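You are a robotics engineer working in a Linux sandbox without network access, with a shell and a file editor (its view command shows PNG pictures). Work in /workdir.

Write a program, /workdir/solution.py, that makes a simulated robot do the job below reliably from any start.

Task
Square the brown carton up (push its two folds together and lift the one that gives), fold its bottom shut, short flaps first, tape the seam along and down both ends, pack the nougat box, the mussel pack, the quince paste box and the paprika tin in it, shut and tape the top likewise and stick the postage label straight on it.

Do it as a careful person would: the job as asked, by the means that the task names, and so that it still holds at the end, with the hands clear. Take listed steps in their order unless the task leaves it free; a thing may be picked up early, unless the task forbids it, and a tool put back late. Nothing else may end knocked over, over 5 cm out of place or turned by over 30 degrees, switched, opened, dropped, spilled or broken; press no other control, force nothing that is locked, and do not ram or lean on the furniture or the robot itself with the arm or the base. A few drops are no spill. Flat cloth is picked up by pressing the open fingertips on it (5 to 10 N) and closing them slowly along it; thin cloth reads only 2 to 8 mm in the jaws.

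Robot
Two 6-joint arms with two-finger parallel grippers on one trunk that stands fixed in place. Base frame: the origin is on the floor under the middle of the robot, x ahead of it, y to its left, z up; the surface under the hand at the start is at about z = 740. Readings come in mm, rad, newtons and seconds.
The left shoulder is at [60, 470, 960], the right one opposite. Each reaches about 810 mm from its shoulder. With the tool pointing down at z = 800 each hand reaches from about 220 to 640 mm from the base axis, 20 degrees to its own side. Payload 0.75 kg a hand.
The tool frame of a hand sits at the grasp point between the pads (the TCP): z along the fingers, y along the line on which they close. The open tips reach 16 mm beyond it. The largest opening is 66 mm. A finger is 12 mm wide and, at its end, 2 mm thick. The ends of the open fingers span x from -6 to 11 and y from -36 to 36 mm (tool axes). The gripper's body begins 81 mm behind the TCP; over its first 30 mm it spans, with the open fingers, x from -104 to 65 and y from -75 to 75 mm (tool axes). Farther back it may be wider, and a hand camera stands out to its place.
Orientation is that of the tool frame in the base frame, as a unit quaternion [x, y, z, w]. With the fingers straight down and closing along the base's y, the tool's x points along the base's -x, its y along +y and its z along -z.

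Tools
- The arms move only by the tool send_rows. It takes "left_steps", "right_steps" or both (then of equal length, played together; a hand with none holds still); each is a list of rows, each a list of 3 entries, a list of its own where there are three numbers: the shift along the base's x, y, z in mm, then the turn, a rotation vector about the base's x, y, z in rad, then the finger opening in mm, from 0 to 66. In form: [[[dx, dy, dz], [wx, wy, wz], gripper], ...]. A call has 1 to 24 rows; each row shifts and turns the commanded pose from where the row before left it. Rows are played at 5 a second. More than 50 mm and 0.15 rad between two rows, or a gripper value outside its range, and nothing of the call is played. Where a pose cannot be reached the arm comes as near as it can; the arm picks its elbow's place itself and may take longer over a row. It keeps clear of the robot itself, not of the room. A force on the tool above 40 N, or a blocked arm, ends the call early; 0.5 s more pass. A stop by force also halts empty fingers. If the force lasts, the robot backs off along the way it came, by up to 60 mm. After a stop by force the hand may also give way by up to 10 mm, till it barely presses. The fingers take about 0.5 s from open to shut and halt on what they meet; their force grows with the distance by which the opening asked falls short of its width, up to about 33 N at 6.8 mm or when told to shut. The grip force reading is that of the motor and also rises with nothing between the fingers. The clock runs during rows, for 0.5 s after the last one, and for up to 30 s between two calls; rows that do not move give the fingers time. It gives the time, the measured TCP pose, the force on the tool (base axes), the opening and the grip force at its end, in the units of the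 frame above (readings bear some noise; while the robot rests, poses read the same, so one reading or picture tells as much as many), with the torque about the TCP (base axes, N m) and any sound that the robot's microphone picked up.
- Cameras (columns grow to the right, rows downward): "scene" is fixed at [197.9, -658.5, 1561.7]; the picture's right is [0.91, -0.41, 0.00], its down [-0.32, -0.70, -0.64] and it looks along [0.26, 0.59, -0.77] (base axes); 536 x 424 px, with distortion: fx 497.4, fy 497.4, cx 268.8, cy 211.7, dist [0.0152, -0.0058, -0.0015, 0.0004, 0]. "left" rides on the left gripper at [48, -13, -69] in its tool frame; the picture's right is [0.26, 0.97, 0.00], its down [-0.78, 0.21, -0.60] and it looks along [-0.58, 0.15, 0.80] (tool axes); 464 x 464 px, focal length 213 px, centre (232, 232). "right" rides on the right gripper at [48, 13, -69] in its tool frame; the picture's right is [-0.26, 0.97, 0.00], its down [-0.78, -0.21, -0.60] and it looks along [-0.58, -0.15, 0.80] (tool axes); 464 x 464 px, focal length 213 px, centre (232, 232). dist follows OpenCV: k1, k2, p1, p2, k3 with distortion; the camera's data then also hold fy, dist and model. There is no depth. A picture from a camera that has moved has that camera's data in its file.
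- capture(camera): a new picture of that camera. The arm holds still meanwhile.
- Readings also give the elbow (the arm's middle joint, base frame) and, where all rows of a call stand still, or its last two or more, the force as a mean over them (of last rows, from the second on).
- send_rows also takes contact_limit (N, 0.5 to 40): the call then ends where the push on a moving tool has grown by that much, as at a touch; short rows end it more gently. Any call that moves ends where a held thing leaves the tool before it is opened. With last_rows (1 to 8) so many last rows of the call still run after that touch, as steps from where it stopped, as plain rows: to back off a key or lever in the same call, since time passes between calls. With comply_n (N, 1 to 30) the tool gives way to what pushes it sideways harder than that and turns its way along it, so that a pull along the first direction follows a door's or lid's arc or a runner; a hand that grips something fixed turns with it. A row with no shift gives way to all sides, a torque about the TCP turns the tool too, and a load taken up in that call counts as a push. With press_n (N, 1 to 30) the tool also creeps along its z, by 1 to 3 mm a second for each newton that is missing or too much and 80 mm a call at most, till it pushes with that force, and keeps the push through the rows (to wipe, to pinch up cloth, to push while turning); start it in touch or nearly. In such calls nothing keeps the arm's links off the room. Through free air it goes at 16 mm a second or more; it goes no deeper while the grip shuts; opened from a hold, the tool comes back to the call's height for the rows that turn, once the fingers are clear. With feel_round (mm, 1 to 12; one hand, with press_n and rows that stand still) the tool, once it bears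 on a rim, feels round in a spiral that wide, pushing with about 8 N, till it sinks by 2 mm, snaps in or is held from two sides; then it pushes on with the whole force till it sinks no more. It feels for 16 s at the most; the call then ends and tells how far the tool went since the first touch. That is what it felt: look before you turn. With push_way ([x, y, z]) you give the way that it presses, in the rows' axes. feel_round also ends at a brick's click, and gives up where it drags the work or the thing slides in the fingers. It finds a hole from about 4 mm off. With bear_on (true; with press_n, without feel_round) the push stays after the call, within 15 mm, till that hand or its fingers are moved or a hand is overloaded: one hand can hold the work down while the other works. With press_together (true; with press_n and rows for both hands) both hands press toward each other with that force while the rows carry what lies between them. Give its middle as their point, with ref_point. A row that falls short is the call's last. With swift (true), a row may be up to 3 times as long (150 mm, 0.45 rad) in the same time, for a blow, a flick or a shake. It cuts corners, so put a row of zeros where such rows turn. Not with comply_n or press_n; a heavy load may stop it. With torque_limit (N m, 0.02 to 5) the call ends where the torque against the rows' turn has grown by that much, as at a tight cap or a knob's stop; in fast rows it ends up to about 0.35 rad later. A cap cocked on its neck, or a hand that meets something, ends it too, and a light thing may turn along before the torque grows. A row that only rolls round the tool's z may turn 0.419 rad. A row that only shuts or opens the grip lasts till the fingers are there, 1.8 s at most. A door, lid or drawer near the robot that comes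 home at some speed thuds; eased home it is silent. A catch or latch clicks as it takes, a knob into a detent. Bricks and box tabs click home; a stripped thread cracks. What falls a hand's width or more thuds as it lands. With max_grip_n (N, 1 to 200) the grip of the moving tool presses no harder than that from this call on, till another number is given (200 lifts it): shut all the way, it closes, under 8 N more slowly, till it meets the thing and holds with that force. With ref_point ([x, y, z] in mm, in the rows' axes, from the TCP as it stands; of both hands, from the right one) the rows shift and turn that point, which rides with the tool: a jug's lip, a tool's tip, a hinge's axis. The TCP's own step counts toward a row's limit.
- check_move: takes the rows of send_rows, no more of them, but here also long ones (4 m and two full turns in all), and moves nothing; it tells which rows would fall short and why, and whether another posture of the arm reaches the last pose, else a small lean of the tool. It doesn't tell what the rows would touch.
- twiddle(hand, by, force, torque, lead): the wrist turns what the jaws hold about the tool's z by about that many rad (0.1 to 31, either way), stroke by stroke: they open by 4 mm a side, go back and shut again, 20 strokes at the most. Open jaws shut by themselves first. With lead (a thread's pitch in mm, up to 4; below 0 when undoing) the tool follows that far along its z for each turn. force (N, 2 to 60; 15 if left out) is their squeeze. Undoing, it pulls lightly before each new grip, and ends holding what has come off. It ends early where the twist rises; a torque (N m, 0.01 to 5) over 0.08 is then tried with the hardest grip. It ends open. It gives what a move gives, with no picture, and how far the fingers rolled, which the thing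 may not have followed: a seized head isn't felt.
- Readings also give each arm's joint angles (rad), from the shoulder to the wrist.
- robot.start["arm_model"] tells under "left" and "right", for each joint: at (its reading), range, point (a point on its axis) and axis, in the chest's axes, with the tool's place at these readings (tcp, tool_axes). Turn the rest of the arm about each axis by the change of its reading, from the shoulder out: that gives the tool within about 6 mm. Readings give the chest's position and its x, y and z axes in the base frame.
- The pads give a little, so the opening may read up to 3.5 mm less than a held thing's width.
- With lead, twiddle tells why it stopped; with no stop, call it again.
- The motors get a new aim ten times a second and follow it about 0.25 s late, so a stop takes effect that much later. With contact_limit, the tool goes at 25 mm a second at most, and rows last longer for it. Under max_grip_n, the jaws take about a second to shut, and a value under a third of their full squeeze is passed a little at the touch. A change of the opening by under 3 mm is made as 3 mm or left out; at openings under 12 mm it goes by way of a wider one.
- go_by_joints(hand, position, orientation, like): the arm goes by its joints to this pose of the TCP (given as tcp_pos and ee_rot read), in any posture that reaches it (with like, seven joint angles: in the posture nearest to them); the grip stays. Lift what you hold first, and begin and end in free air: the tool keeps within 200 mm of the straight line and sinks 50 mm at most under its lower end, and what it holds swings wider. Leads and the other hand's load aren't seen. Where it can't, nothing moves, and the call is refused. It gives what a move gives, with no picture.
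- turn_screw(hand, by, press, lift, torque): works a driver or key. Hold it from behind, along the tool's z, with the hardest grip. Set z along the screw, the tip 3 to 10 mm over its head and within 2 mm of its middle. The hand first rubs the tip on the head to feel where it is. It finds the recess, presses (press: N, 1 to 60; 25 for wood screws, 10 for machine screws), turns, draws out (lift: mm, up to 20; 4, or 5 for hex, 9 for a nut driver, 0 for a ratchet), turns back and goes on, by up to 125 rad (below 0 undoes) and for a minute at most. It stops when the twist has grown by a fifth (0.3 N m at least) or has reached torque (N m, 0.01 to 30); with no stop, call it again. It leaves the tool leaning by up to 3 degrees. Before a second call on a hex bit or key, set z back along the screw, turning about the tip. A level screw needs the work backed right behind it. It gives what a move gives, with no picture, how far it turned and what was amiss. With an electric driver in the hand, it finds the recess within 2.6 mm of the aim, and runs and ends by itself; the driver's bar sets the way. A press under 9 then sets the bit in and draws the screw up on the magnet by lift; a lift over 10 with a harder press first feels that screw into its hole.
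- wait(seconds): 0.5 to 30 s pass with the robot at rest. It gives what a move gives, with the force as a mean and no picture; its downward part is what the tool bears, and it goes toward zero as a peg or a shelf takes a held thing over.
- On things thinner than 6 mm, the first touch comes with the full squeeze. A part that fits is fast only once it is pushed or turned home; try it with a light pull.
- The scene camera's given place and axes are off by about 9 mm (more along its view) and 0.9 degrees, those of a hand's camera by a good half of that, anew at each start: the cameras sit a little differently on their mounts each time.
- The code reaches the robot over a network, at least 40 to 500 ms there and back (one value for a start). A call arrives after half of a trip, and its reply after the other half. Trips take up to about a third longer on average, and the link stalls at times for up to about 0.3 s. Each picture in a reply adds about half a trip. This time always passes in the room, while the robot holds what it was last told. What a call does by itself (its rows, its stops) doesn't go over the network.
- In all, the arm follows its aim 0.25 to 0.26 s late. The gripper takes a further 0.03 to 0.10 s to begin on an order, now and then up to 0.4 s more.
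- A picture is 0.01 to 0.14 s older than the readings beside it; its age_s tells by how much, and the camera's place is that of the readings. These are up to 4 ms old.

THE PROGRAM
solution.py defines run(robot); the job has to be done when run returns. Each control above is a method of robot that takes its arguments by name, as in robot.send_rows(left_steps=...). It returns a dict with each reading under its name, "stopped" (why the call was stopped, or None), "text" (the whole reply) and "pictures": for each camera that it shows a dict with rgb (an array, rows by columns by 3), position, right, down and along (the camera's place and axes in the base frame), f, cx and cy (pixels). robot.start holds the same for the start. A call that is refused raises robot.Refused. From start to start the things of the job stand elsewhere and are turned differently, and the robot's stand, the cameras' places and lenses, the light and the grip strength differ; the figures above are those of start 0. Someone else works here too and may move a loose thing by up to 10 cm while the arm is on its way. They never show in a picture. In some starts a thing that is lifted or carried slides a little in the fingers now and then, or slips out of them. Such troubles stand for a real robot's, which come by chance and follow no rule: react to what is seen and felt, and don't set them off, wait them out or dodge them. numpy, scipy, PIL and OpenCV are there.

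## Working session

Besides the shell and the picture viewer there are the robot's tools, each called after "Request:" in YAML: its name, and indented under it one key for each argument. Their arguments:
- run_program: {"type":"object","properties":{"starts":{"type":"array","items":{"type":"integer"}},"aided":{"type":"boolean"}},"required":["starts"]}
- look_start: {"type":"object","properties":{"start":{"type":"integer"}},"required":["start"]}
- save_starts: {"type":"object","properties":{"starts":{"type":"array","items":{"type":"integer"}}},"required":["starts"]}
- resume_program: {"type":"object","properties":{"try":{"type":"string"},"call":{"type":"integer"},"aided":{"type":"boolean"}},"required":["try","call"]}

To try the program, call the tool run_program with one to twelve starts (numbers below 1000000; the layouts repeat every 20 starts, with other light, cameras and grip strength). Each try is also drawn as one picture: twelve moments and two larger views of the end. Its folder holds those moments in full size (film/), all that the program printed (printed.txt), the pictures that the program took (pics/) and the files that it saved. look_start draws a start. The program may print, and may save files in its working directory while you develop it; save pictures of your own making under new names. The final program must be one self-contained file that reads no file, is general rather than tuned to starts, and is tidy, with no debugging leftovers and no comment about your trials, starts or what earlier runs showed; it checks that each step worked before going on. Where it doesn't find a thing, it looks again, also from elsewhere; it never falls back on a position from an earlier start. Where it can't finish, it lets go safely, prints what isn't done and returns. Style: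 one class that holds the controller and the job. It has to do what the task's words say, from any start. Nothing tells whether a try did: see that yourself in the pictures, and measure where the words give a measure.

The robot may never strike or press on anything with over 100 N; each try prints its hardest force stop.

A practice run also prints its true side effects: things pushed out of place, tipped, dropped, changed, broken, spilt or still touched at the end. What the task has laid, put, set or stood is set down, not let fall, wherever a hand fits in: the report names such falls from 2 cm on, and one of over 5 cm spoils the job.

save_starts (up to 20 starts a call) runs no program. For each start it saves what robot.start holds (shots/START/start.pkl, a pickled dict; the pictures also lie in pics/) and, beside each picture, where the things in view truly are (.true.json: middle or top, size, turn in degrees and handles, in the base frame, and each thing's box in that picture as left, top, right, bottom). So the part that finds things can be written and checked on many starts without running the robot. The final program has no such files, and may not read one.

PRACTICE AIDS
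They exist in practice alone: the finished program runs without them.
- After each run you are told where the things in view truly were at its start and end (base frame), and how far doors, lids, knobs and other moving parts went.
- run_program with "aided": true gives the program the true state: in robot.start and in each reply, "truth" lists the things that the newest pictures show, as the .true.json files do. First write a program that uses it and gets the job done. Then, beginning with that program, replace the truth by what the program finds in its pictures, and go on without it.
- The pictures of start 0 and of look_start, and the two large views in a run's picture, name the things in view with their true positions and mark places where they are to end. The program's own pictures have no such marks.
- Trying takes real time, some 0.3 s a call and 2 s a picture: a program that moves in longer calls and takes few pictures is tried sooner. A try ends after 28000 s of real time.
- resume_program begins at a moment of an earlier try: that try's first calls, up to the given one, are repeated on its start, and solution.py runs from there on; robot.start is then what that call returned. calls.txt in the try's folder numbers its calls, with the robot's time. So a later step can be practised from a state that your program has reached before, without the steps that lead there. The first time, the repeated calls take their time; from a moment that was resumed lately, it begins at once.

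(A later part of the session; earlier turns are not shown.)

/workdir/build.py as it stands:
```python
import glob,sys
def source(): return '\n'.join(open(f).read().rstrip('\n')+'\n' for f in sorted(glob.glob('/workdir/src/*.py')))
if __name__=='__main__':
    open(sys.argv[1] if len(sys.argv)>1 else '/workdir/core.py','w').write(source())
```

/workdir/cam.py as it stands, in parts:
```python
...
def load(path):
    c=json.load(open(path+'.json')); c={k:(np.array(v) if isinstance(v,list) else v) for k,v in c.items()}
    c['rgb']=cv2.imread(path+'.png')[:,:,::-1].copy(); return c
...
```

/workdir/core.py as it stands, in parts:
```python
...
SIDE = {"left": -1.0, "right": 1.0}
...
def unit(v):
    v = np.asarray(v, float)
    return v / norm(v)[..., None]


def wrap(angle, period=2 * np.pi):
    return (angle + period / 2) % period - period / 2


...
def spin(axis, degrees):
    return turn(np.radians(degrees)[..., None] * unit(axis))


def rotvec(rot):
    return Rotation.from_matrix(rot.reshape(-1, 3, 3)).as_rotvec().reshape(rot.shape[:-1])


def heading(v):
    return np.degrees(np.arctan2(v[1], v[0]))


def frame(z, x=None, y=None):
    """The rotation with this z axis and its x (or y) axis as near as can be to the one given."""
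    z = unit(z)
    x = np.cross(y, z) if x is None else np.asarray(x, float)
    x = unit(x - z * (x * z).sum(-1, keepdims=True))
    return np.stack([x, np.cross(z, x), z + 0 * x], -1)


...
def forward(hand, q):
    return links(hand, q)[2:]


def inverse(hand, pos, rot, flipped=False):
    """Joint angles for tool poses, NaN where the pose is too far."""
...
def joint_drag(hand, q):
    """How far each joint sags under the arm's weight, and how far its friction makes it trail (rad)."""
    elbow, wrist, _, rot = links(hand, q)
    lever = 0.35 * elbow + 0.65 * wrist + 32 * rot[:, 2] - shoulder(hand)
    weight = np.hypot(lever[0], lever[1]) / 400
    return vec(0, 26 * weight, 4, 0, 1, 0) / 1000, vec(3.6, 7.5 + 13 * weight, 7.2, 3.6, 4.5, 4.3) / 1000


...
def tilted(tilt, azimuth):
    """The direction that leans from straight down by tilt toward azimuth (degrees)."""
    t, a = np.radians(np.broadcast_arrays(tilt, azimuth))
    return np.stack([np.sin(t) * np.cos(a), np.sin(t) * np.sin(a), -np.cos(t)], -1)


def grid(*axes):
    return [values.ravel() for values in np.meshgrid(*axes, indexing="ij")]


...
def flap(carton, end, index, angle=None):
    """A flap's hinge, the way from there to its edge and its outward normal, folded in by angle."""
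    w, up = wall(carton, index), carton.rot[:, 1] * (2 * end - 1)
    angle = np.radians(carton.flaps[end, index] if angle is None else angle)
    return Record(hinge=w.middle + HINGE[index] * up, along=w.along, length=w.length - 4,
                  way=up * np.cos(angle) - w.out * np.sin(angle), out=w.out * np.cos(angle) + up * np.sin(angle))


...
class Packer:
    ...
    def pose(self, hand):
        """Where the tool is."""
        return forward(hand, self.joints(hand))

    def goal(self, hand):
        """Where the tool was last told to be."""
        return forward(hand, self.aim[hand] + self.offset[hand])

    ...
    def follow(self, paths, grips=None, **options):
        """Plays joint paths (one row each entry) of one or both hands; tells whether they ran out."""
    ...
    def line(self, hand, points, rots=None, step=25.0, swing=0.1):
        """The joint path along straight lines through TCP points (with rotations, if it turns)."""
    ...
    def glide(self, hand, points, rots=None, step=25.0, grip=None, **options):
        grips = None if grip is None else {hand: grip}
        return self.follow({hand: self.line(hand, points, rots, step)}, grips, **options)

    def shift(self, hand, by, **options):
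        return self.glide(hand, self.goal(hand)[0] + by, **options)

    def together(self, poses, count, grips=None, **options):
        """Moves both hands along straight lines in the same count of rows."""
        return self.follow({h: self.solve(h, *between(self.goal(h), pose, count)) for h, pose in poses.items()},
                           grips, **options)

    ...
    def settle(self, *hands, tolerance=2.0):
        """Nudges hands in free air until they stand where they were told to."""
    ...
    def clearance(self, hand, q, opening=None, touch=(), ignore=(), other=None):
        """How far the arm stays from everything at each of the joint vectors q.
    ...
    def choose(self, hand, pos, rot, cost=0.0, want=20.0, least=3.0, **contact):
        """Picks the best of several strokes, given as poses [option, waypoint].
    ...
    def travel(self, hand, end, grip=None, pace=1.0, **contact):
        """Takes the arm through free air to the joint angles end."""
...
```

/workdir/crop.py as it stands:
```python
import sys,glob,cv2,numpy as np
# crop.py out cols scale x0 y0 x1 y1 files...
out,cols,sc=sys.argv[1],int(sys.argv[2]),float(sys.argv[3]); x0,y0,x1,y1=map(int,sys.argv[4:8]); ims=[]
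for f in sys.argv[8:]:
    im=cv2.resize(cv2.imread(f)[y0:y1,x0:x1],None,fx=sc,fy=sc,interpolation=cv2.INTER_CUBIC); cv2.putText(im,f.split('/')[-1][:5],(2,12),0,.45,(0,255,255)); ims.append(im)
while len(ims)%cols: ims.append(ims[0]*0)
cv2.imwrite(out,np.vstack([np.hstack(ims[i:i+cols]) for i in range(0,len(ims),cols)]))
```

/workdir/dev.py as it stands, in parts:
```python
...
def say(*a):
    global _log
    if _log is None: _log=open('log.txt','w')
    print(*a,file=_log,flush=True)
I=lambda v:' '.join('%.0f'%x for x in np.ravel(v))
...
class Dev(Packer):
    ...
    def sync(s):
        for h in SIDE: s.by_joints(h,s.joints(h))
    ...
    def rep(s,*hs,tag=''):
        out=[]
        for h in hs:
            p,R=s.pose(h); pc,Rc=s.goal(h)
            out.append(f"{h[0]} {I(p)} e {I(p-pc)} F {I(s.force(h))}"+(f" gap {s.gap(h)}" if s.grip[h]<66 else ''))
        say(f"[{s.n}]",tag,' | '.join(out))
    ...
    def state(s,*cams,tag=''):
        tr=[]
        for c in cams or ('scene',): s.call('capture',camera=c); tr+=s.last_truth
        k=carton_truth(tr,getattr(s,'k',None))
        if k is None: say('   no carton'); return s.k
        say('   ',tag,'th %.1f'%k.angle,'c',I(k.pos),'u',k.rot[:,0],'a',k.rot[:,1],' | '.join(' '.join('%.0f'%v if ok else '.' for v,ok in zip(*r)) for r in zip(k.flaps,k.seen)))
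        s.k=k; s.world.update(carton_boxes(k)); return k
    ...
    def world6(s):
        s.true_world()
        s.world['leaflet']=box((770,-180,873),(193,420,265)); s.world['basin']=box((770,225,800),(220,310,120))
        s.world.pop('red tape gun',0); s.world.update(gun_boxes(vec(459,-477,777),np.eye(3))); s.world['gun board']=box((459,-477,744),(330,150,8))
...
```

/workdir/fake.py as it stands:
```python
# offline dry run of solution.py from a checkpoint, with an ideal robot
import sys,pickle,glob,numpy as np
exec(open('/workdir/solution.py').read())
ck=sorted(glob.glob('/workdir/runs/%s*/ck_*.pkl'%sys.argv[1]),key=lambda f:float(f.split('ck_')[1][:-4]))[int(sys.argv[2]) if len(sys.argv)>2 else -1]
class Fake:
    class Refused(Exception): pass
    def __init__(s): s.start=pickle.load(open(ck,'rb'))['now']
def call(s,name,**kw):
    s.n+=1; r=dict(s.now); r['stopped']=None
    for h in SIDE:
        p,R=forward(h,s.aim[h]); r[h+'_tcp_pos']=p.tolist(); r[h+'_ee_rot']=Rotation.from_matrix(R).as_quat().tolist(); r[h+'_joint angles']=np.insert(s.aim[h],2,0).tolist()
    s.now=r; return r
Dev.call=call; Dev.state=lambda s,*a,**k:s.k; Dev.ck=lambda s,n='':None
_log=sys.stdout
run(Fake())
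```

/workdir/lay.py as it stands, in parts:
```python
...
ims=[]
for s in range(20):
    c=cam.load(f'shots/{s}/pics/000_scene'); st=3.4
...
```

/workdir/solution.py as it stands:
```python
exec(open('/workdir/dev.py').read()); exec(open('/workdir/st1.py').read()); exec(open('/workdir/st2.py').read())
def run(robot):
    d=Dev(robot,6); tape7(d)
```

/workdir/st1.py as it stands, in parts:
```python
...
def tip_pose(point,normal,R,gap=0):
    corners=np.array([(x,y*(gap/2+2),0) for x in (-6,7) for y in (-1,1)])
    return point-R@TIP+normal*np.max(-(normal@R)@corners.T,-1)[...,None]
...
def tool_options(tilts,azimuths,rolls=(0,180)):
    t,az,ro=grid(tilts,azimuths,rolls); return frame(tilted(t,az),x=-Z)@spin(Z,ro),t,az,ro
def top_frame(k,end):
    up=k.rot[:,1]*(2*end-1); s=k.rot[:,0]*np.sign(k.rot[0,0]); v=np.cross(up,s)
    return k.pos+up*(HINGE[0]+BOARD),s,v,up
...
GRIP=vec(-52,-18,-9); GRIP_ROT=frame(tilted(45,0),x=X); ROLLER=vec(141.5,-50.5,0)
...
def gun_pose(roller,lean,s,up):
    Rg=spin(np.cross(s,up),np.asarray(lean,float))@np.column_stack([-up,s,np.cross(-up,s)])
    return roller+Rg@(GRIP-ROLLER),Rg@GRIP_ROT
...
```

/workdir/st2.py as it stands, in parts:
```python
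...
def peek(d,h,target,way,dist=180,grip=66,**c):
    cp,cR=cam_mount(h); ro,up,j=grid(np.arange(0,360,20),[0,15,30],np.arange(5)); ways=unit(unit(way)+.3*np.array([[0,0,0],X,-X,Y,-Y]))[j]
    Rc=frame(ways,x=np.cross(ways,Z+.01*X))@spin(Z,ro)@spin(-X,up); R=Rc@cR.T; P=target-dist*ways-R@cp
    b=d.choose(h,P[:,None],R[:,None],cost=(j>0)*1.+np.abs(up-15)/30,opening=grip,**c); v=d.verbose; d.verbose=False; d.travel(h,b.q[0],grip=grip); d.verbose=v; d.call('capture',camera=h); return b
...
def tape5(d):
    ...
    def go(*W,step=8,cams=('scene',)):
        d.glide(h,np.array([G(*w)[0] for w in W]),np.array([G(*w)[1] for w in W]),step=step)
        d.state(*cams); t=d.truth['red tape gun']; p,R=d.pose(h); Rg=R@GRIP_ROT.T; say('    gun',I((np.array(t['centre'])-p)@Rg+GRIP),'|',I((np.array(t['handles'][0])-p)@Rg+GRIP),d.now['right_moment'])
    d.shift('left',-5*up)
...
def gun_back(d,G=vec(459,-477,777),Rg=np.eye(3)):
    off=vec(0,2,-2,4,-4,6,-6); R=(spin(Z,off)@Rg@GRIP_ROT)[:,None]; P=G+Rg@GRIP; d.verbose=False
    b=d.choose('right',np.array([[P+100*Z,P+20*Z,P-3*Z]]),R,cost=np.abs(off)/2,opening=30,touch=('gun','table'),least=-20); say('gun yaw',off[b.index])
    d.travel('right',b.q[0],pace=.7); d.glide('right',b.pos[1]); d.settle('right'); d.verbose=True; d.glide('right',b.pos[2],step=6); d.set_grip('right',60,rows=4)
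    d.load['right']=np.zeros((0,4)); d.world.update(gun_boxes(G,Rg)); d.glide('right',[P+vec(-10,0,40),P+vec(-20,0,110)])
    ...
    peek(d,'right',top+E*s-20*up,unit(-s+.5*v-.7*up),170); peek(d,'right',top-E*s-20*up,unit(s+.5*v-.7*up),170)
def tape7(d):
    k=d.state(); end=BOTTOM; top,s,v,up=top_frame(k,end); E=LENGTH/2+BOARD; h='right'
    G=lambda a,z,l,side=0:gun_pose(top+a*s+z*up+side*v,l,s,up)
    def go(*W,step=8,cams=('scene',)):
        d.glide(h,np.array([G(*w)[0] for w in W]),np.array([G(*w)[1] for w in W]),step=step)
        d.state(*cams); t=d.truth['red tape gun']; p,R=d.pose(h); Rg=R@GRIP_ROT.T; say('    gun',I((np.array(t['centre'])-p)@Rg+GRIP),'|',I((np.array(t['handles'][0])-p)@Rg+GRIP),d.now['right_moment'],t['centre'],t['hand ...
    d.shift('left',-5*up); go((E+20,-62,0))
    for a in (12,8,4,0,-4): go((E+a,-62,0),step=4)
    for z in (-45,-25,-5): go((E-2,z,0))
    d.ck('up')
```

Request:
resume_program:
  try: "runs/058_start6"
  call: 217
  aided: true

```text
start 6: the program ran to its end; ended at 287 s after 21 calls; force stops 0; side effects: carton back bottom is still touched; pc gun is still touched; carton front bottom is still touched; picture: runs/065_start6/film.png
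truly, at the start (base frame, mm): brown carton middle [431.0, -128.0, 742.0], turned -90.0 degrees; nougat box middle [572.0, 200.0, 759.0], turned 87.0 degrees; brown carton inside top [388.0, -128.0, 816.0], turned -90.0 degrees; mussel pack middle [486.0, 193.0, 762.0], turned 82.0 degrees; quince paste box middle [398.0, 326.0, 766.0], turned 81.0 degrees; paprika tin middle [518.0, 315.0, 781.0], turned 91.0 degrees; postage label middle [372.0, 203.0, 823.0], turned 85.0 degrees; label feeder middle [346.0, 206.0, 785.0], turned 85.0 degrees; brown carton left bottom flap middle [349.0, -95.0, 748.0], turned to 0.0 degrees (shut 90.0, open 0.0); brown carton front bottom flap middle [345.0, -128.0, 742.0], turned to 0.0 degrees (shut 90.0, open 0.0); brown carton left wall middle [431.0, -95.0, 748.0], turned to 2.0 degrees (shut 90.0, open 0.0); parcel board middle [451.0, 246.0, 744.0], turned 85.0 degrees; brown carton left top flap middle [512.0, -95.0, 748.0], turned to 0.0 degrees (shut 90.0, open 0.0); brown carton back bottom flap middle [346.0, -273.0, 751.0], turned to 0.0 degrees (shut 90.0, open 0.0); brown carton front top flap middle [516.0, -128.0, 742.0], turned to 0.0 degrees (shut 90.0, open 0.0); brown carton back wall middle [431.0, -273.0, 751.0], turned to 178.0 degrees (shut 90.0, open 0.0)
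truly, at the end (base frame, mm): brown carton middle [376.0, -81.0, 861.0], turned 176.0 degrees; nougat box middle [572.0, 200.0, 759.0], turned 87.0 degrees; brown carton inside top [370.0, -155.0, 904.0], turned 176.0 degrees; mussel pack middle [486.0, 193.0, 762.0], turned 82.0 degrees; quince paste box middle [398.0, 326.0, 766.0], turned 81.0 degrees; paprika tin middle [518.0, 315.0, 781.0], turned 91.0 degrees; postage label middle [372.0, 203.0, 823.0], turned 85.0 degrees; brown carton right bottom flap middle [304.0, -149.0, 906.0], turned to 90.0 degrees (shut 90.0, open 0.0); brown carton back bottom flap middle [374.0, -193.0, 909.0], turned to 90.3 degrees (shut 90.0, open 0.0); brown carton front bottom flap middle [373.0, -118.0, 911.0], turned to 87.3 degrees (shut 90.0, open 0.0); red tape gun middle [535.0, -171.0, 1053.0], turned 51.0 degrees; brown carton right wall middle [267.0, -148.0, 861.0], turned to 92.4 degrees (shut 90.0, open 0.0); brown carton back wall middle [371.0, -230.0, 861.0], turned to 87.6 degrees (shut 90.0, open 0.0); brown carton left bottom flap middle [443.0, -162.0, 906.0], turned to 90.0 degrees (shut 90.0, open 0.0); brown carton right top flap middle [266.0, -148.0, 780.0], turned to -1.2 degrees (shut 90.0, open 0.0); brown carton left wall middle [480.0, -164.0, 861.0], turned to 92.4 degrees (shut 90.0, open 0.0)
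truly, parts that move: brown carton left bottom flap turns from 90 (shut) to 0 (open) degrees: 0 at the start, 0 to 90 on the way, 90 at the end; brown carton front bottom flap turns from 90 (shut) to 0 (open) degrees: 0 at the start, 0 to 87.3 on the way, 87.3 at the end; brown carton left wall turns from 90 (shut) to 0 (open) degrees: 2 at the start, 2 to 92.4 on the way, 92.4 at the end; brown carton left top flap turns from 90 (shut) to 0 (open) degrees: 0 at the start, 0 to 0 on the way, 0 at the end; brown carton back bottom flap turns from 90 (shut) to 0 (open) degrees: 0 at the start, 0 to 90.3 on the way, 90.3 at the end; brown carton front top flap turns from 90 (shut) to 0 (open) degrees: 0 at the start, 0 to 0 on the way, 0 at the end; brown carton back wall turns from 90 (shut) to 0 (open) degrees: 178 at the start, 87.6 to 178 on the way, 87.6 at the end; brown carton right bottom flap turns from 90 (shut) to 0 (open) degrees: 89.9 at the start, 89.9 to 90 on the way, 90 at the end
CK up 238
```

```bash
cd /workdir && cat runs/065*/log.txt | cut -c1-300 | sed 's/ u \[.*//'
```

```text
loaded /workdir/runs/058_start6/ck_275.40.pkl
     th 92.4 c 373 -155 861
[219]  l 331 -161 920 e -0 -2 17 F -2 4 11 gap 0.0
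[220]  r 536 -159 1042 e 1 -0 -3 F 20 7 -2 gap 21.7
     th 92.4 c 373 -155 861
    gun -4 -2 -1 | -97 -20 7 [-0.17, 0.27, 0.21] [551.0, -168.0, 994.0] [[533.0, -174.0, 1087.0]]
[222]  r 528 -157 1041 e 1 1 -3 F 20 6 -2 gap 21.7
     th 92.4 c 373 -156 861
    gun -5 -2 -1 | -98 -19 7 [-0.17, 0.33, 0.2] [544.0, -166.0, 994.0] [[526.0, -173.0, 1087.0]]
[224]  r 526 -158 1042 e 3 -1 -3 F 22 5 -2 gap 21.7
     th 92.4 c 373 -156 861
    gun -5 -2 -1 | -98 -19 7 [-0.01, -0.1, 0.22] [542.0, -167.0, 995.0] [[523.0, -174.0, 1088.0]]
[226]  r 524 -159 1042 e 5 -2 -3 F 21 6 -1 gap 21.7
     th 92.4 c 373 -156 861
    gun -5 -1 -2 | -98 -19 7 [-0.06, -0.29, 0.18] [541.0, -168.0, 995.0] [[521.0, -175.0, 1088.0]]
[228]  r 522 -160 1043 e 6 -3 -2 F 22 5 -1 gap 22.0
     th 92.4 c 373 -156 861
    gun -5 -1 -1 | -97 -19 6 [-0.14, -0.33, 0.22] [539.0, -169.0, 996.0] [[518.0, -175.0, 1088.0]]
[230]  r 517 -161 1043 e 6 -4 -2 F 22 6 -2 gap 22.0
     th 92.4 c 373 -156 861
    gun -4 -0 -1 | -97 -20 7 [-0.15, -0.47, 0.22] [536.0, -170.0, 996.0] [[513.0, -176.0, 1088.0]]
[232]  r 517 -161 1060 e 4 -4 -2 F -12 -5 -10 gap 22.0
     th 92.4 c 373 -156 861
    gun -4 -0 -1 | -97 -20 7 [0.28, -0.82, -0.12] [536.0, -170.0, 1013.0] [[513.0, -176.0, 1105.0]]
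[234]  r 518 -162 1080 e 5 -5 -2 F -13 -6 -11 gap 22.0
     th 92.4 c 373 -156 861
    gun -5 -1 -1 | -97 -21 7 [0.19, -0.75, -0.12] [536.0, -171.0, 1033.0] [[513.0, -177.0, 1125.0]]
  ! heard rip
[236]  r 517 -162 1099 e 4 -6 -3 F -12 -5 -12 gap 22.0
     th 92.4 c 373 -156 861
    gun -5 -1 -1 | -98 -21 6 [0.2, -0.88, -0.09] [535.0, -171.0, 1053.0] [[512.0, -177.0, 1145.0]]
CK up call 238 t 287.1
```

```bash
cd /workdir
cat >> st2.py <<'EOF'
def tape8(d):
    k=d.state(); end=BOTTOM; top,s,v,up=top_frame(k,end); E=LENGTH/2+BOARD; h='right'
    G=lambda a,z,l,side=0:gun_pose(top+a*s+z*up+side*v,l,s,up)
    def at():
        p,R=d.pose(h); r=p+R@GRIP_ROT.T@(ROLLER-GRIP)-top; return r@s,r@up,r@v
    def go(*W,step=8):
        d.glide(h,np.array([G(*w)[0] for w in W]),np.array([G(*w)[1] for w in W]),step=step); say('   roller',I(vec(*W[-1][:2])-[E*np.sign(W[-1][0]),0]),'->',I(vec(*at())-[E*np.sign(W[-1][0]),0,0]),d.now['right_moment'])
    go((E+2,6,2),(E-4,7,5),(E-20,3,8)); go((30,2,15),step=12)
    pl,Rl=d.goal('left'); d.glide('left',[pl+27*up,pl+27*up+70*v,pl+70*v],step=12)
    go((-10,2,28),(-40,2,42),(-E+10,2,58),step=12); go((-E-6,4,58),(-E-10,-4,58),(-E-8,-12,58)); go((-E+4,-14,58)); go((-E+5,-58,58))
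    go((-E+5,-56,46),(-E+5,-54,35)); go((-E-25,-50,38)); d.verbose=False
    d.shift('left',60*up+30*v); d.travel('left',inverse('left',vec(380,150,1050),frame(tilted(20,-60),x=-X)))
    d.shift('right',vec(-10,0,100)); gun_back(d); d.state()
    peek(d,'right',top+E*s-20*up,unit(-s+.5*v-.7*up),170); d.ck('taped')
def flip(d):
    k=d.state(); top,s,v,up=top_frame(k,BOTTOM); c0=k.pos-16*up; W=WIDTH/2+BOARD; d.verbose=False
    high=c0*[1,1,0]+905*Z; low=c0*[1,1,0]+(TABLE+52.2+16)*Z
    R,t,a,ro=tool_options([35,45,55,65],heading(-v)+np.array([-15,0,15,30]))
    P=np.stack([tip_pose(c+(W+g)*v,v,R) for c,g in ((c0+60*Z,30),(c0,15),(c0,-10),(high,-10),(low,-10),(low+40*Z,30))],1)
    L=d.choose('left',P,R[:,None],cost=np.abs(t-55)/10+np.abs(a-heading(-v))/30,opening=0,touch=('carton',)); say('left',t[L.index],a[L.index],ro[L.index])
    t0,t1,ym,sg,ro=grid([15,25,35],[25,35,45],[-20,0,20],[-1,1],[0,180]); P,R=[],[]
    def add(c,g,phi):
        y=(spin(v,sg*phi)@s); cs=np.cos(np.radians(phi)); t=(t0 if phi<90 else t1)*abs(cs); yaw=ym*np.sin(np.radians(phi))
        z=v-Z*np.tan(np.radians(t))[:,None]+s*np.tan(np.radians(yaw))[:,None]; z=z-y*(z*y).sum(-1,keepdims=True)
        Rr=frame(z,y=y)@spin(Z,ro); R.append(Rr); P.append(tip_pose(c-(W+g)*v,-v,Rr,66))
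    for c,g,phi in [(c0+60*Z,30,0),(c0,15,0),(c0,-10,0)]+[(high,-10,p) for p in range(0,181,20)]+[(low,-10,180),(low+40*Z,30,180)]: add(c,g,phi)
    B=d.choose('right',np.stack(P,1),np.stack(R,1),cost=t0/20+t1/20+np.abs(ym)/20,opening=66,ignore=('carton',)); i=B.index; say('right',t0[i],t1[i],ym[i],sg[i],ro[i],B.q[[0,-1]])
    d.travel('left',L.q[0],grip=0); d.travel('right',B.q[0],grip=66)
    def both(jl,jr,n): d.together({'left':(L.pos[jl],L.rot[jl]),'right':(B.pos[jr],B.rot[jr])},n)
    both(1,1,4); d.settle(*SIDE); d.verbose=True; both(2,2,6); d.state(); both(3,3,5); d.state()
    for js in ([4,5,6],[7,8,9],[10,11,12]): d.glide('right',B.pos[js],B.rot[js]); d.state(); d.rep('left')
    both(4,13,8); d.state(); d.together({'left':(L.pos[4]+25*v,L.rot[4]),'right':(B.pos[13]-25*v,B.rot[13])},4); both(5,14,3); d.state(); d.ck('flipped')
EOF
sed -i 's/tape7(d)/tape8(d); flip(d)/' solution.py; python3 fake.py 065 0 | cut -c1-130 | grep -v '^\[' | tail -20
```

```text
loaded /workdir/runs/065_start6/ck_287.10.pkl
   roller -20 3 -> -20 3 0 [0.2, -0.8, -0.15]
   roller -79 2 -> -79 2 -0 [0.2, -0.8, -0.15]
   roller 10 2 -> 10 2 -0 [0.2, -0.8, -0.15]
   roller -8 -12 -> -8 -12 -0 [0.2, -0.8, -0.15]
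   roller 4 -14 -> 4 -14 -0 [0.2, -0.8, -0.15]
   roller 5 -58 -> 5 -58 -0 [0.2, -0.8, -0.15]
   roller 5 -54 -> 5 -54 0 [0.2, -0.8, -0.15]
   roller -25 -50 -> -25 -50 -0 [0.2, -0.8, -0.15]
gun yaw 2.0
left 55 -94.30073852318571 180
right 15 25 0 -1 0 [[-0.    0.32  2.34  1.51  1.31  0.5 ]
 [ 0.04  0.39  2.33  1.48  1.13 -2.68]]
```

Request:
resume_program:
  try: "runs/065_start6"
  call: 238
  aided: true

```text
start 6: the program ran to its end; ended at 370 s after 45 calls; force stops 0; side effects: none; picture: runs/066_start6/film.png
truly, at the start (base frame, mm): brown carton middle [431.0, -128.0, 742.0], turned -90.0 degrees; nougat box middle [572.0, 200.0, 759.0], turned 87.0 degrees; brown carton inside top [388.0, -128.0, 816.0], turned -90.0 degrees; mussel pack middle [486.0, 193.0, 762.0], turned 82.0 degrees; quince paste box middle [398.0, 326.0, 766.0], turned 81.0 degrees; paprika tin middle [518.0, 315.0, 781.0], turned 91.0 degrees; postage label middle [372.0, 203.0, 823.0], turned 85.0 degrees; label feeder middle [346.0, 206.0, 785.0], turned 85.0 degrees; brown carton left bottom flap middle [349.0, -95.0, 748.0], turned to 0.0 degrees (shut 90.0, open 0.0); brown carton front bottom flap middle [345.0, -128.0, 742.0], turned to 0.0 degrees (shut 90.0, open 0.0); brown carton left wall middle [431.0, -95.0, 748.0], turned to 2.0 degrees (shut 90.0, open 0.0); parcel board middle [451.0, 246.0, 744.0], turned 85.0 degrees; brown carton left top flap middle [512.0, -95.0, 748.0], turned to 0.0 degrees (shut 90.0, open 0.0); brown carton back bottom flap middle [346.0, -273.0, 751.0], turned to 0.0 degrees (shut 90.0, open 0.0); brown carton front top flap middle [516.0, -128.0, 742.0], turned to 0.0 degrees (shut 90.0, open 0.0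); brown carton back wall middle [431.0, -273.0, 751.0], turned to 178.0 degrees (shut 90.0, open 0.0)
truly, at the end (base frame, mm): brown carton middle [394.0, -84.0, 790.0], turned -5.0 degrees; nougat box middle [572.0, 200.0, 759.0], turned 87.0 degrees; brown carton inside top [387.0, -158.0, 748.0], turned -5.0 degrees; mussel pack middle [486.0, 193.0, 762.0], turned 82.0 degrees; quince paste box middle [398.0, 326.0, 766.0], turned 81.0 degrees; paprika tin middle [518.0, 315.0, 781.0], turned 91.0 degrees; postage label middle [372.0, 203.0, 823.0], turned 85.0 degrees; brown carton back top flap middle [375.0, -231.0, 875.0], turned to 1.4 degrees (shut 90.0, open 0.0); brown carton front top flap middle [394.0, -85.0, 875.0], turned to 1.3 degrees (shut 90.0, open 0.0); brown carton back wall middle [375.0, -232.0, 790.0], turned to 87.8 degrees (shut 90.0, open 0.0); brown carton back bottom flap middle [378.0, -195.0, 742.0], turned to 90.2 degrees (shut 90.0, open 0.0); brown carton front bottom flap middle [390.0, -121.0, 742.0], turned to 89.9 degrees (shut 90.0, open 0.0); brown carton left top flap middle [277.0, -149.0, 871.0], turned to -1.0 degrees (shut 90.0, open 0.0); brown carton right top flap middle [491.0, -167.0, 871.0], turned to -0.8 degrees (shut 90.0, open 0.0); brown carton left wall middle [278.0, -149.0, 790.0], turned to 92.2 degrees (shut 90.0, open 0.0); brown carton left bottom flap middle [315.0, -153.0, 746.0], turned to 89.9 degrees (shut 90.0, open 0.0)
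truly, parts that move: brown carton left bottom flap turns from 90 (shut) to 0 (open) degrees: 0 at the start, 0 to 90 on the way, 89.9 at the end; brown carton front bottom flap turns from 90 (shut) to 0 (open) degrees: 0 at the start, 0 to 89.9 on the way, 89.9 at the end; brown carton left wall turns from 90 (shut) to 0 (open) degrees: 2 at the start, 2 to 92.4 on the way, 92.2 at the end; brown carton left top flap turns from 90 (shut) to 0 (open) degrees: 0 at the start, -1.2 to 0 on the way, -1 at the end; brown carton back bottom flap turns from 90 (shut) to 0 (open) degrees: 0 at the start, 0 to 90.3 on the way, 90.2 at the end; brown carton front top flap turns from 90 (shut) to 0 (open) degrees: 0 at the start, 0 to 5.6 on the way, 1.3 at the end; brown carton back wall turns from 90 (shut) to 0 (open) degrees: 178 at the start, 87.6 to 178 on the way, 87.8 at the end; brown carton right bottom flap turns from 90 (shut) to 0 (open) degrees: 89.9 at the start, 89.9 to 90 on the way, 89.9 at the end
CK taped 263
CK flipped 283
```

```bash
cd /workdir && cat runs/066*/log.txt | cut -c1-140; python3 crop.py v/a.png 5 .75 0 0 464 424 $(ls runs/066*/pics/*.png | grep -v 000_ | tail -10)
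```

```text
loaded /workdir/runs/065_start6/ck_287.10.pkl
     th 92.4 c 373 -156 861 u [-1.    0.07  0.  ] a [-0. -0. -1.] 87 90 90 90 | . -1 . .
  ! heard rip
[240]  r 469 -156 1115 e 1 -2 3 F 14 5 6 gap 22.0
   roller -20 3 -> -18 5 -1 [-0.32, 0.23, 0.19]
  ! heard rip, rip
[241]  r 385 -149 1112 e -0 -1 2 F 10 4 6 gap 21.7
   roller -79 2 -> -78 4 0 [-0.14, 0.13, 0.16]
[242]  l 340 -90 921 e 4 -1 17 F 2 -1 11 gap 0.0
  ! heard rip, rip, rip, rip
[243]  r 132 -129 1044 e 2 -1 -2 F 2 1 4 gap 21.7
   roller 10 2 -> 14 3 -2 [-0.06, -0.17, 0.22]
[244]  r 111 -129 1025 e -0 -2 -7 F -3 1 1 gap 21.7
   roller -8 -12 -> -11 -22 -5 [-0.03, 0.26, -0.29]
  ! heard rip
[245]  r 119 -129 1024 e -4 -1 -6 F -10 9 -3 gap 22.0
   roller 4 -14 -> -5 -25 -1 [-0.09, 0.6, -0.4]
  ! heard rip
[246]  r 120 -128 981 e -4 -0 -5 F -6 0 2 gap 22.0
   roller 5 -58 -> -4 -68 -0 [0.02, 0.59, -0.32]
  ! heard snap
[247]  r 181 -131 1032 e -6 2 -5 F -7 2 -7 gap 22.0
   roller 5 -54 -> -8 -62 3 [-0.14, 0.6, -0.26]
[248]  r 147 -132 1028 e -1 -2 -8 F 3 -2 -2 gap 22.0
   roller -25 -50 -> -29 -59 -6 [0.16, 0.43, 0.17]
gun yaw 2.0
[257]  r 410 -493 768 e 3 2 3 F -8 -0 13 gap 22.0
[258]  r 410 -493 768 e 3 2 3 F 1 -1 3 gap 59.8
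[259]  r 386 -494 878 e -1 1 -0 F -1 -1 -7 gap 59.8
     th 92.4 c 374 -156 861 u [-1.    0.07  0.  ] a [-0. -0. -1.] 90 90 90 90 | . . . .
CK taped call 263 t 341.7
     th 92.4 c 373 -155 861 u [-1.    0.07 -0.  ] a [ 0. -0. -1.] 90 90 90 90 | . . 1 -1
left 55 -94.14106521215405 180
right 15 25 0 -1 0 [[-0.    0.32  2.34  1.51  1.31  0.5 ]
 [ 0.04  0.39  2.33  1.48  1.13 -2.68]]
[268]  l 390 -62 848 e 10 11 -7 F -9 24 4 gap 0.0 | r 372 -246 848 e 5 -7 -1 F -8 -17 7
     th 92.4 c 380 -154 861 u [-1.    0.09 -0.  ] a [ 0. -0. -1.] 90 90 90 90 | . . 0 -1
[270]  l 391 -61 899 e 11 11 -15 F 1 11 -9 gap 0.0 | r 371 -245 906 e 3 -6 -3 F 6 -14 -7
     th 92.4 c 379 -152 911 u [-1.    0.09 -0.  ] a [-0.01 -0.13 -0.99] 90 90 90 90 | . . 0 -1
[272]  r 370 -244 903 e 4 -6 -2 F -8 -12 6
     th 92.4 c 370 -152 908 u [-0.5   0.05 -0.87] a [ 0.85 -0.14 -0.5 ] 90 90 90 90 | 0 . 0 .
[273]  l 392 -62 904 e 13 11 -10 F 3 10 -7 gap 0.0
[274]  r 372 -244 904 e 3 -6 -2 F -2 -10 -8
     th 92.4 c 366 -153 892 u [ 0.5  -0.05 -0.87] a [ 0.86 -0.08  0.5 ] 90 90 90 90 | 0 . 0 -1
[275]  l 393 -62 907 e 13 10 -7 F 4 8 -6 gap 0.0
  ! heard thud
[276]  r 369 -240 912 e 1 -1 1 F 7 -1 -5
     th 92.2 c 379 -157 790 u [ 1.   -0.07  0.  ] a [-0.  0.  1.] 90 . 90 . | 6 -1 6 -1
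[277]  l 382 -71 911 e 2 2 -3 F 1 -0 -6 gap 0.0
[278]  l 400 -66 839 e 21 6 22 F -7 30 20 gap 0.0 | r 371 -248 813 e 4 -9 -2 F -8 -20 5
     th 92.2 c 385 -157 790 u [ 0.99 -0.1  -0.  ] a [0. 0. 1.] 90 90 90 90 | 1 -1 1 .
[280]  l 381 -48 815 e -0 -0 -2 F 9 -11 -8 gap 0.0 | r 366 -263 815 e 0 0 0 F 7 2 -8
[281]  l 383 -32 854 e 0 1 -3 F 9 -11 -7 gap 0.0 | r 365 -278 854 e 1 -0 -1 F 7 2 -8
     th 92.2 c 384 -158 790 u [ 1.   -0.09 -0.  ] a [ 0. -0.  1.] 90 . 90 90 | 1 -1 1 -1
CK flipped call 283 t 369.8
```

View /workdir/v/a.png

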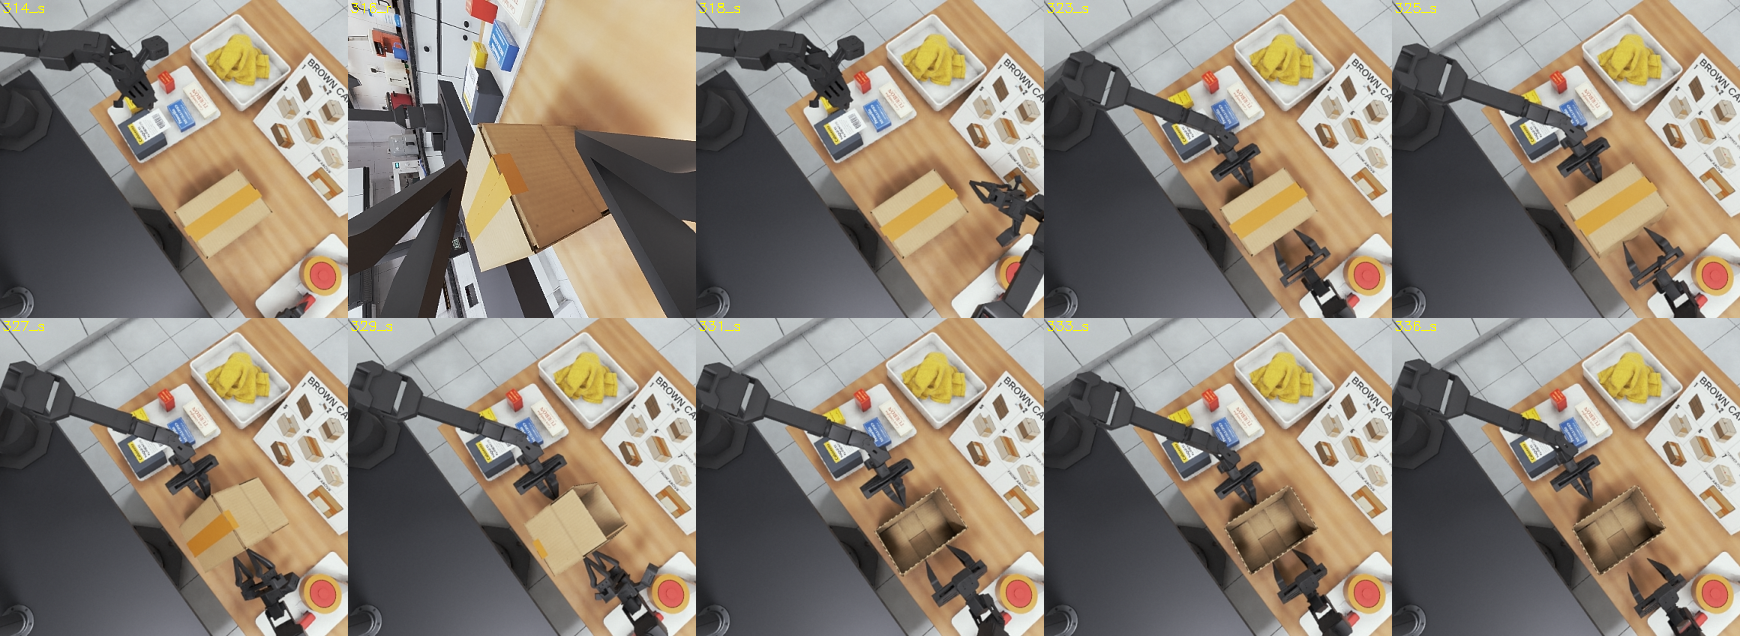

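```bash
cd /workdir && cat > an8.py <<'EOF'
exec(open('/workdir/dev.py').read())
def jac(h,q):
    p,R=forward(h,q); P,Rs=forward(h,q+1e-5*np.eye(6)); return np.hstack([(P-p)/1e-2,rotvec(Rs@R.T)/1e-5]).T
rows=[]
for f in sorted(glob.glob('runs/*/ck_*.pkl')):
    D=pickle.load(open(f,'rb'))
    if 'now' not in D or 'sent' not in D: continue
    now=D['now']
    for h in SIDE:
        fl=now[h+'_joint angles'][5]<0
        q=inverse(h,np.array(now[h+'_tcp_pos']),Rotation.from_quat(now[h+'_ee_rot']).as_matrix(),fl); qc=inverse(h,*D['sent'][h],fl)
        if abs(q[4])<.3 or np.isnan(qc).any(): continue
        tau=jac(h,q).T@np.r_[now[h+'_force'],now[h+'_moment']]
        rows.append(np.r_[wrap(q-qc),tau,joint_drag(h,q)[0],h=='left'])
A=np.unique(np.round(rows,5),axis=0); print(A.shape)
for j in range(6):
    m=np.abs(A[:,j])<.2; M=np.column_stack([A[m,j],A[m,12+j] if j==1 else np.ones(m.sum())]); c,*_=np.linalg.lstsq(M,A[m,6+j],rcond=None); r=A[m,6+j]-M@c
    print(j,c,'res',r.std().round(3),'tau std',A[m,6+j].std().round(2),'dq max',np.abs(A[m,j]).max().round(3))
EOF
python3 an8.py
```

```text
(106, 19)
0 [71.85 -0.17] res 0.842 tau std 0.92 dq max 0.026
1 [103.49 -89.92] res 1.825 tau std 2.76 dq max 0.06
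2 [53.62 -0.66] res 2.003 tau std 2.18 dq max 0.086
3 [35.61  0.01] res 0.484 tau std 0.58 dq max 0.028
4 [-9.03 -0.31] res 1.396 tau std 1.4 dq max 0.067
5 [12.31  0.04] res 0.115 tau std 0.23 dq max 0.11
```

```bash
cd /workdir && cat >> an8.py <<'EOF'
for j in range(6):
    M=np.column_stack([A[:,j],A[:,12+j] if j==1 else np.ones(len(A))]); y=A[:,6+j]
    s=least_squares(lambda c:M@c-y,[50,0],loss='cauchy',f_scale=.1); r=M@s.x-y; print(j,s.x,'mad',np.median(np.abs(r)).round(3),np.percentile(np.abs(r),80).round(2))
im=np.full((300,1500,3),255,np.uint8)
for j in range(6):
    x=A[:,j]-(A[:,12+j] if j==1 else 0); sc=[3,4,4,1.5,1,1][j]
    cv2.line(im,(125+250*j,0),(125+250*j,300),(200,200,200))
    for a,b,l in zip(x,A[:,6+j],A[:,18]): cv2.circle(im,(int(125+250*j+a*2500),int(150-b/sc*140)),2,(255,0,0) if l else (0,0,255),-1)
cv2.imwrite('v/a.png',im)
EOF
python3 an8.py | tail -6
```

```text
0 [-13.18  -0.04] mad 0.25 0.9
1 [ 65.82 -29.  ] mad 0.794 2.08
2 [126.04  -0.92] mad 1.074 2.47
3 [ 9.25 -0.01] mad 0.193 0.47
4 [34.25 -0.31] mad 0.48 2.02
5 [4.8  0.01] mad 0.043 0.1
```

View /workdir/v/a.png

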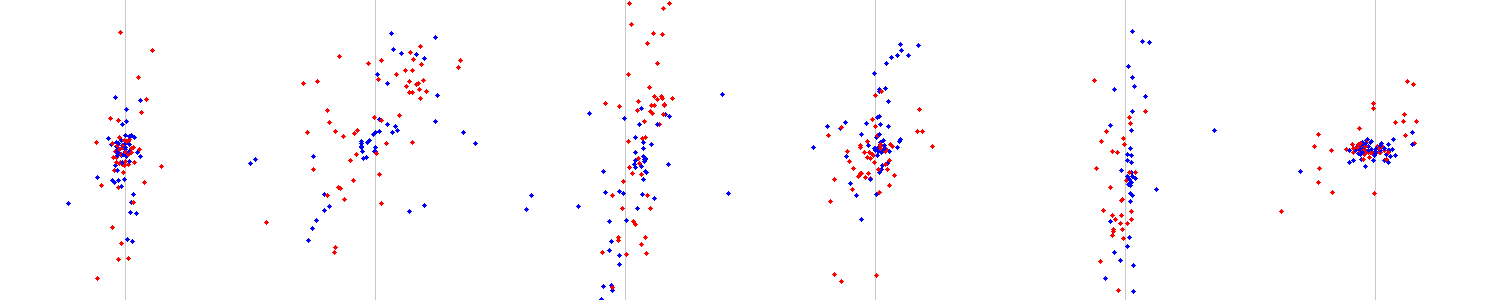

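```bash
cd /workdir && cat >> st2.py <<'EOF'
def stiff(d):
    d.verbose=False; d.sync(); out=[]; rng=np.random.default_rng(1)
    for h,p,R in (('right',vec(330,-350,740),frame(tilted(25,20),x=-X)),('left',vec(330,30,740),frame(tilted(30,-60),x=-X))):
        d.world6(); P=tip_pose(p,Z,R); d.travel(h,inverse(h,P+60*Z,R),grip=0); d.glide(h,P+5*Z); d.glide(h,P-12*Z,step=4); q0=d.aim[h]+d.offset[h]
        for i in range(16):
            d.follow({h:[q0+rng.normal(0,1,6)*[.008,.006,.008,.025,.025,.04]]*2}); out.append((h,d.sent[h],{k:v for k,v in d.now.items() if k.startswith(h)}))
        d.shift(h,150*Z)
    pickle.dump(out,open('stiff.pkl','wb'))
EOF
sed -i 's/tape8(d); flip(d)/stiff(d)/' solution.py; sed -i 's/d=Dev(robot,6); stiff/d=Dev(robot,6); d.state(); stiff/' solution.py; cat solution.py; python3 fake.py 066 -1
```

```text
exec(open('/workdir/dev.py').read()); exec(open('/workdir/st1.py').read()); exec(open('/workdir/st2.py').read())
def run(robot):
    d=Dev(robot,6); d.state(); stiff(d)
loaded /workdir/runs/066_start6/ck_369.80.pkl
```

Request:
resume_program:
  try: "runs/066_start6"
  call: 283
  aided: true

```text
start 6: the program ran to its end; ended at 421 s after 45 calls; force stops 0; side effects: none; picture: runs/067_start6/film.png
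truly, at the start (base frame, mm): brown carton middle [431.0, -128.0, 742.0], turned -90.0 degrees; nougat box middle [572.0, 200.0, 759.0], turned 87.0 degrees; brown carton inside top [388.0, -128.0, 816.0], turned -90.0 degrees; mussel pack middle [486.0, 193.0, 762.0], turned 82.0 degrees; quince paste box middle [398.0, 326.0, 766.0], turned 81.0 degrees; paprika tin middle [518.0, 315.0, 781.0], turned 91.0 degrees; postage label middle [372.0, 203.0, 823.0], turned 85.0 degrees; label feeder middle [346.0, 206.0, 785.0], turned 85.0 degrees; brown carton left bottom flap middle [349.0, -95.0, 748.0], turned to 0.0 degrees (shut 90.0, open 0.0); brown carton front bottom flap middle [345.0, -128.0, 742.0], turned to 0.0 degrees (shut 90.0, open 0.0); brown carton left wall middle [431.0, -95.0, 748.0], turned to 2.0 degrees (shut 90.0, open 0.0); parcel board middle [451.0, 246.0, 744.0], turned 85.0 degrees; brown carton left top flap middle [512.0, -95.0, 748.0], turned to 0.0 degrees (shut 90.0, open 0.0); brown carton back bottom flap middle [346.0, -273.0, 751.0], turned to 0.0 degrees (shut 90.0, open 0.0); brown carton front top flap middle [516.0, -128.0, 742.0], turned to 0.0 degrees (shut 90.0, open 0.0); brown carton back wall middle [431.0, -273.0, 751.0], turned to 178.0 degrees (shut 90.0, open 0.0)
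truly, at the end (base frame, mm): brown carton middle [394.0, -84.0, 790.0], turned -5.0 degrees; nougat box middle [572.0, 200.0, 759.0], turned 87.0 degrees; brown carton inside top [387.0, -158.0, 748.0], turned -5.0 degrees; mussel pack middle [486.0, 193.0, 762.0], turned 82.0 degrees; quince paste box middle [398.0, 326.0, 766.0], turned 81.0 degrees; paprika tin middle [518.0, 315.0, 781.0], turned 91.0 degrees; postage label middle [372.0, 203.0, 823.0], turned 85.0 degrees; brown carton back wall middle [375.0, -232.0, 790.0], turned to 87.8 degrees (shut 90.0, open 0.0); brown carton front top flap middle [394.0, -85.0, 875.0], turned to 1.3 degrees (shut 90.0, open 0.0); brown carton back top flap middle [375.0, -231.0, 875.0], turned to 1.4 degrees (shut 90.0, open 0.0); brown carton back bottom flap middle [378.0, -195.0, 742.0], turned to 90.2 degrees (shut 90.0, open 0.0); brown carton left top flap middle [277.0, -149.0, 871.0], turned to -1.0 degrees (shut 90.0, open 0.0); tape gun board middle [460.0, -490.0, 744.0], turned -90.0 degrees; red tape gun middle [460.0, -478.0, 777.0], turned 2.0 degrees; label feeder middle [346.0, 206.0, 785.0], turned 85.0 degrees; brown carton left bottom flap middle [315.0, -153.0, 746.0], turned to 89.9 degrees (shut 90.0, open 0.0)
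truly, parts that move: brown carton left bottom flap turns from 90 (shut) to 0 (open) degrees: 0 at the start, 0 to 90 on the way, 89.9 at the end; brown carton front bottom flap turns from 90 (shut) to 0 (open) degrees: 0 at the start, 0 to 89.9 on the way, 89.9 at the end; brown carton left wall turns from 90 (shut) to 0 (open) degrees: 2 at the start, 2 to 92.4 on the way, 92.2 at the end; brown carton left top flap turns from 90 (shut) to 0 (open) degrees: 0 at the start, -1 to 0 on the way, -1 at the end; brown carton back bottom flap turns from 90 (shut) to 0 (open) degrees: 0 at the start, 0 to 90.3 on the way, 90.2 at the end; brown carton front top flap turns from 90 (shut) to 0 (open) degrees: 0 at the start, 0 to 1.3 on the way, 1.3 at the end; brown carton back wall turns from 90 (shut) to 0 (open) degrees: 178 at the start, 87.6 to 178 on the way, 87.8 at the end; brown carton right bottom flap turns from 90 (shut) to 0 (open) degrees: 90 at the start, 89.9 to 90 on the way, 89.9 at the end
```

```bash
cd /workdir && cat runs/067*/log.txt; cat > an8.py <<'EOF'
exec(open('/workdir/dev.py').read())
def jac(h,q):
    p,R=forward(h,q); P,Rs=forward(h,q+1e-5*np.eye(6)); return np.hstack([(P-p)/1e-2,rotvec(Rs@R.T)/1e-5]).T
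out=pickle.load(open(glob.glob('runs/067*/stiff.pkl')[0],'rb'))
for hh in SIDE:
  rows=[]
  for h,sent,now in out:
    if h!=hh: continue
    q=inverse(h,np.array(now[h+'_tcp_pos']),Rotation.from_quat(now[h+'_ee_rot']).as_matrix()); qc=inverse(h,*sent)
    rows.append(np.r_[wrap(q-qc),jac(h,q).T@np.r_[now[h+'_force'],now[h+'_moment']],now[h+'_force']])
  A=np.array(rows); print(A[:,12:].mean(0),A[:,12:].std(0)); A-=A.mean(0)
  for j in range(6):
    c=A[:,j]@A[:,6+j]/(A[:,j]@A[:,j]); print(hh,j,'%.1f res %.2f of %.2f  dq %.4f'%(c,(A[:,6+j]-c*A[:,j]).std(),A[:,6+j].std(),A[:,j].std()))
EOF
python3 an8.py
```

```text
loaded /workdir/runs/066_start6/ck_369.80.pkl
     th 92.2 c 384 -158 790 u [ 1.   -0.09 -0.  ] a [ 0. -0.  1.] 90 . 90 90 | 1 -1 1 -1
  ! right hand out of reach, appro row 1 (row 1: the arm can't take that pose from this posture; short by 9.0 mm and 0.017 rad)
  ! right hand out of reach, appro row 5 (row 5: joint 6 at its end (1 is at the shoulder); short by 5.0 mm and 0.017 rad)
  ! right hand out of reach, appro row 1 (row 1: the arm can't take that pose from this posture; short by 17.0 mm and 0.035 rad)
[-0.79  0.42  4.76] [5.42 6.1  7.11]
left 0 133.0 res 0.72 of 1.23  dq 0.0075
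left 1 174.2 res 1.27 of 3.49  dq 0.0187
left 2 305.6 res 0.86 of 3.32  dq 0.0105
left 3 -0.2 res 0.09 of 0.09  dq 0.0327
left 4 96.2 res 1.15 of 1.43  dq 0.0089
left 5 1.1 res 0.07 of 0.08  dq 0.0344
[ 0.59  0.51 -0.65] [4.68 3.77 4.73]
right 0 88.9 res 0.49 of 0.62  dq 0.0042
right 1 33.6 res 0.48 of 0.64  dq 0.0127
right 2 308.2 res 0.99 of 1.97  dq 0.0055
right 3 -0.3 res 0.08 of 0.08  dq 0.0343
right 4 66.7 res 0.49 of 0.65  dq 0.0064
right 5 0.4 res 0.06 of 0.06  dq 0.0336
```

```bash
cd /workdir && python3 - <<'EOF'
s=open('st2.py').read()
s=s.replace("(('right',vec(330,-350,740),frame(tilted(25,20),x=-X)),('left',vec(330,30,740),frame(tilted(30,-60),x=-X)))","(('right',vec(330,-340,740),frame(tilted(35,110),x=X)),('left',vec(400,20,740),frame(tilted(30,-170),x=-Y)))").replace("range(16)","range(20)").replace("[.008,.006,.008,.025,.025,.04]","[.008,.006,.008,.015,.015,.02]").replace("q0=d.aim[h]+d.offset[h]","q0=d.aim[h]+d.offset[h]; say(q0,d.clearance(h,q0,touch=('table',)))")
open('st2.py','w').write(s)
EOF
python3 fake.py 066 -1
```

```text
loaded /workdir/runs/066_start6/ck_369.80.pkl
[0.04 0.54 2.24 0.88 0.79 2.36] 17.27600909346978Traceback (most recent call last):
  File "/workdir/fake.py", line 15, in <module>
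    run(Fake())
    ~~~^^^^^^^^
  File "<string>", line 3, in run
  File "<string>", line 125, in stiff
  File "/workdir/core.py", line 528, in travel
    for q in self.route(hand, last, end, **contact):
             ~~~~~~~~~~^^^^^^^^^^^^^^^^^^^^^^^^^^^^
  File "/workdir/core.py", line 460, in route
    if passable(start, end):
       ~~~~~~~~^^^^^^^^^^^^
  File "/workdir/core.py", line 458, in passable
    return clear(np.linspace(a, b, int(np.abs(b - a) @ JOINT_COST / 0.07) + 3)).all()
                                   ~~~^^^^^^^^^^^^^^^^^^^^^^^^^^^^^^^^^^^
ValueError: cannot convert float NaN to integer
```

```bash
cd /workdir && sed -i "s/('left',vec(400,20,740),frame(tilted(30,-170),x=-Y))/('left',vec(340,15,740),frame(tilted(40,-130),x=X))/" st2.py && python3 fake.py 066 -1
```

```text
loaded /workdir/runs/066_start6/ck_369.80.pkl
[0.04 0.54 2.24 0.88 0.79 2.36] 17.27600909346978
[ 0.76  0.94  1.33  0.85  1.02 -3.03] 5.387384494919218
```

```bash
cd /workdir && sed -i "s/frame(tilted(40,-130),x=X))/frame(tilted(40,-130),x=-X))/" st2.py && python3 fake.py 066 -1
```

```text
loaded /workdir/runs/066_start6/ck_369.80.pkl
[0.04 0.54 2.24 0.88 0.79 2.36] 17.27600909346978
[0.76 0.94 1.33 0.85 1.02 0.11] 6.819307288991467
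```

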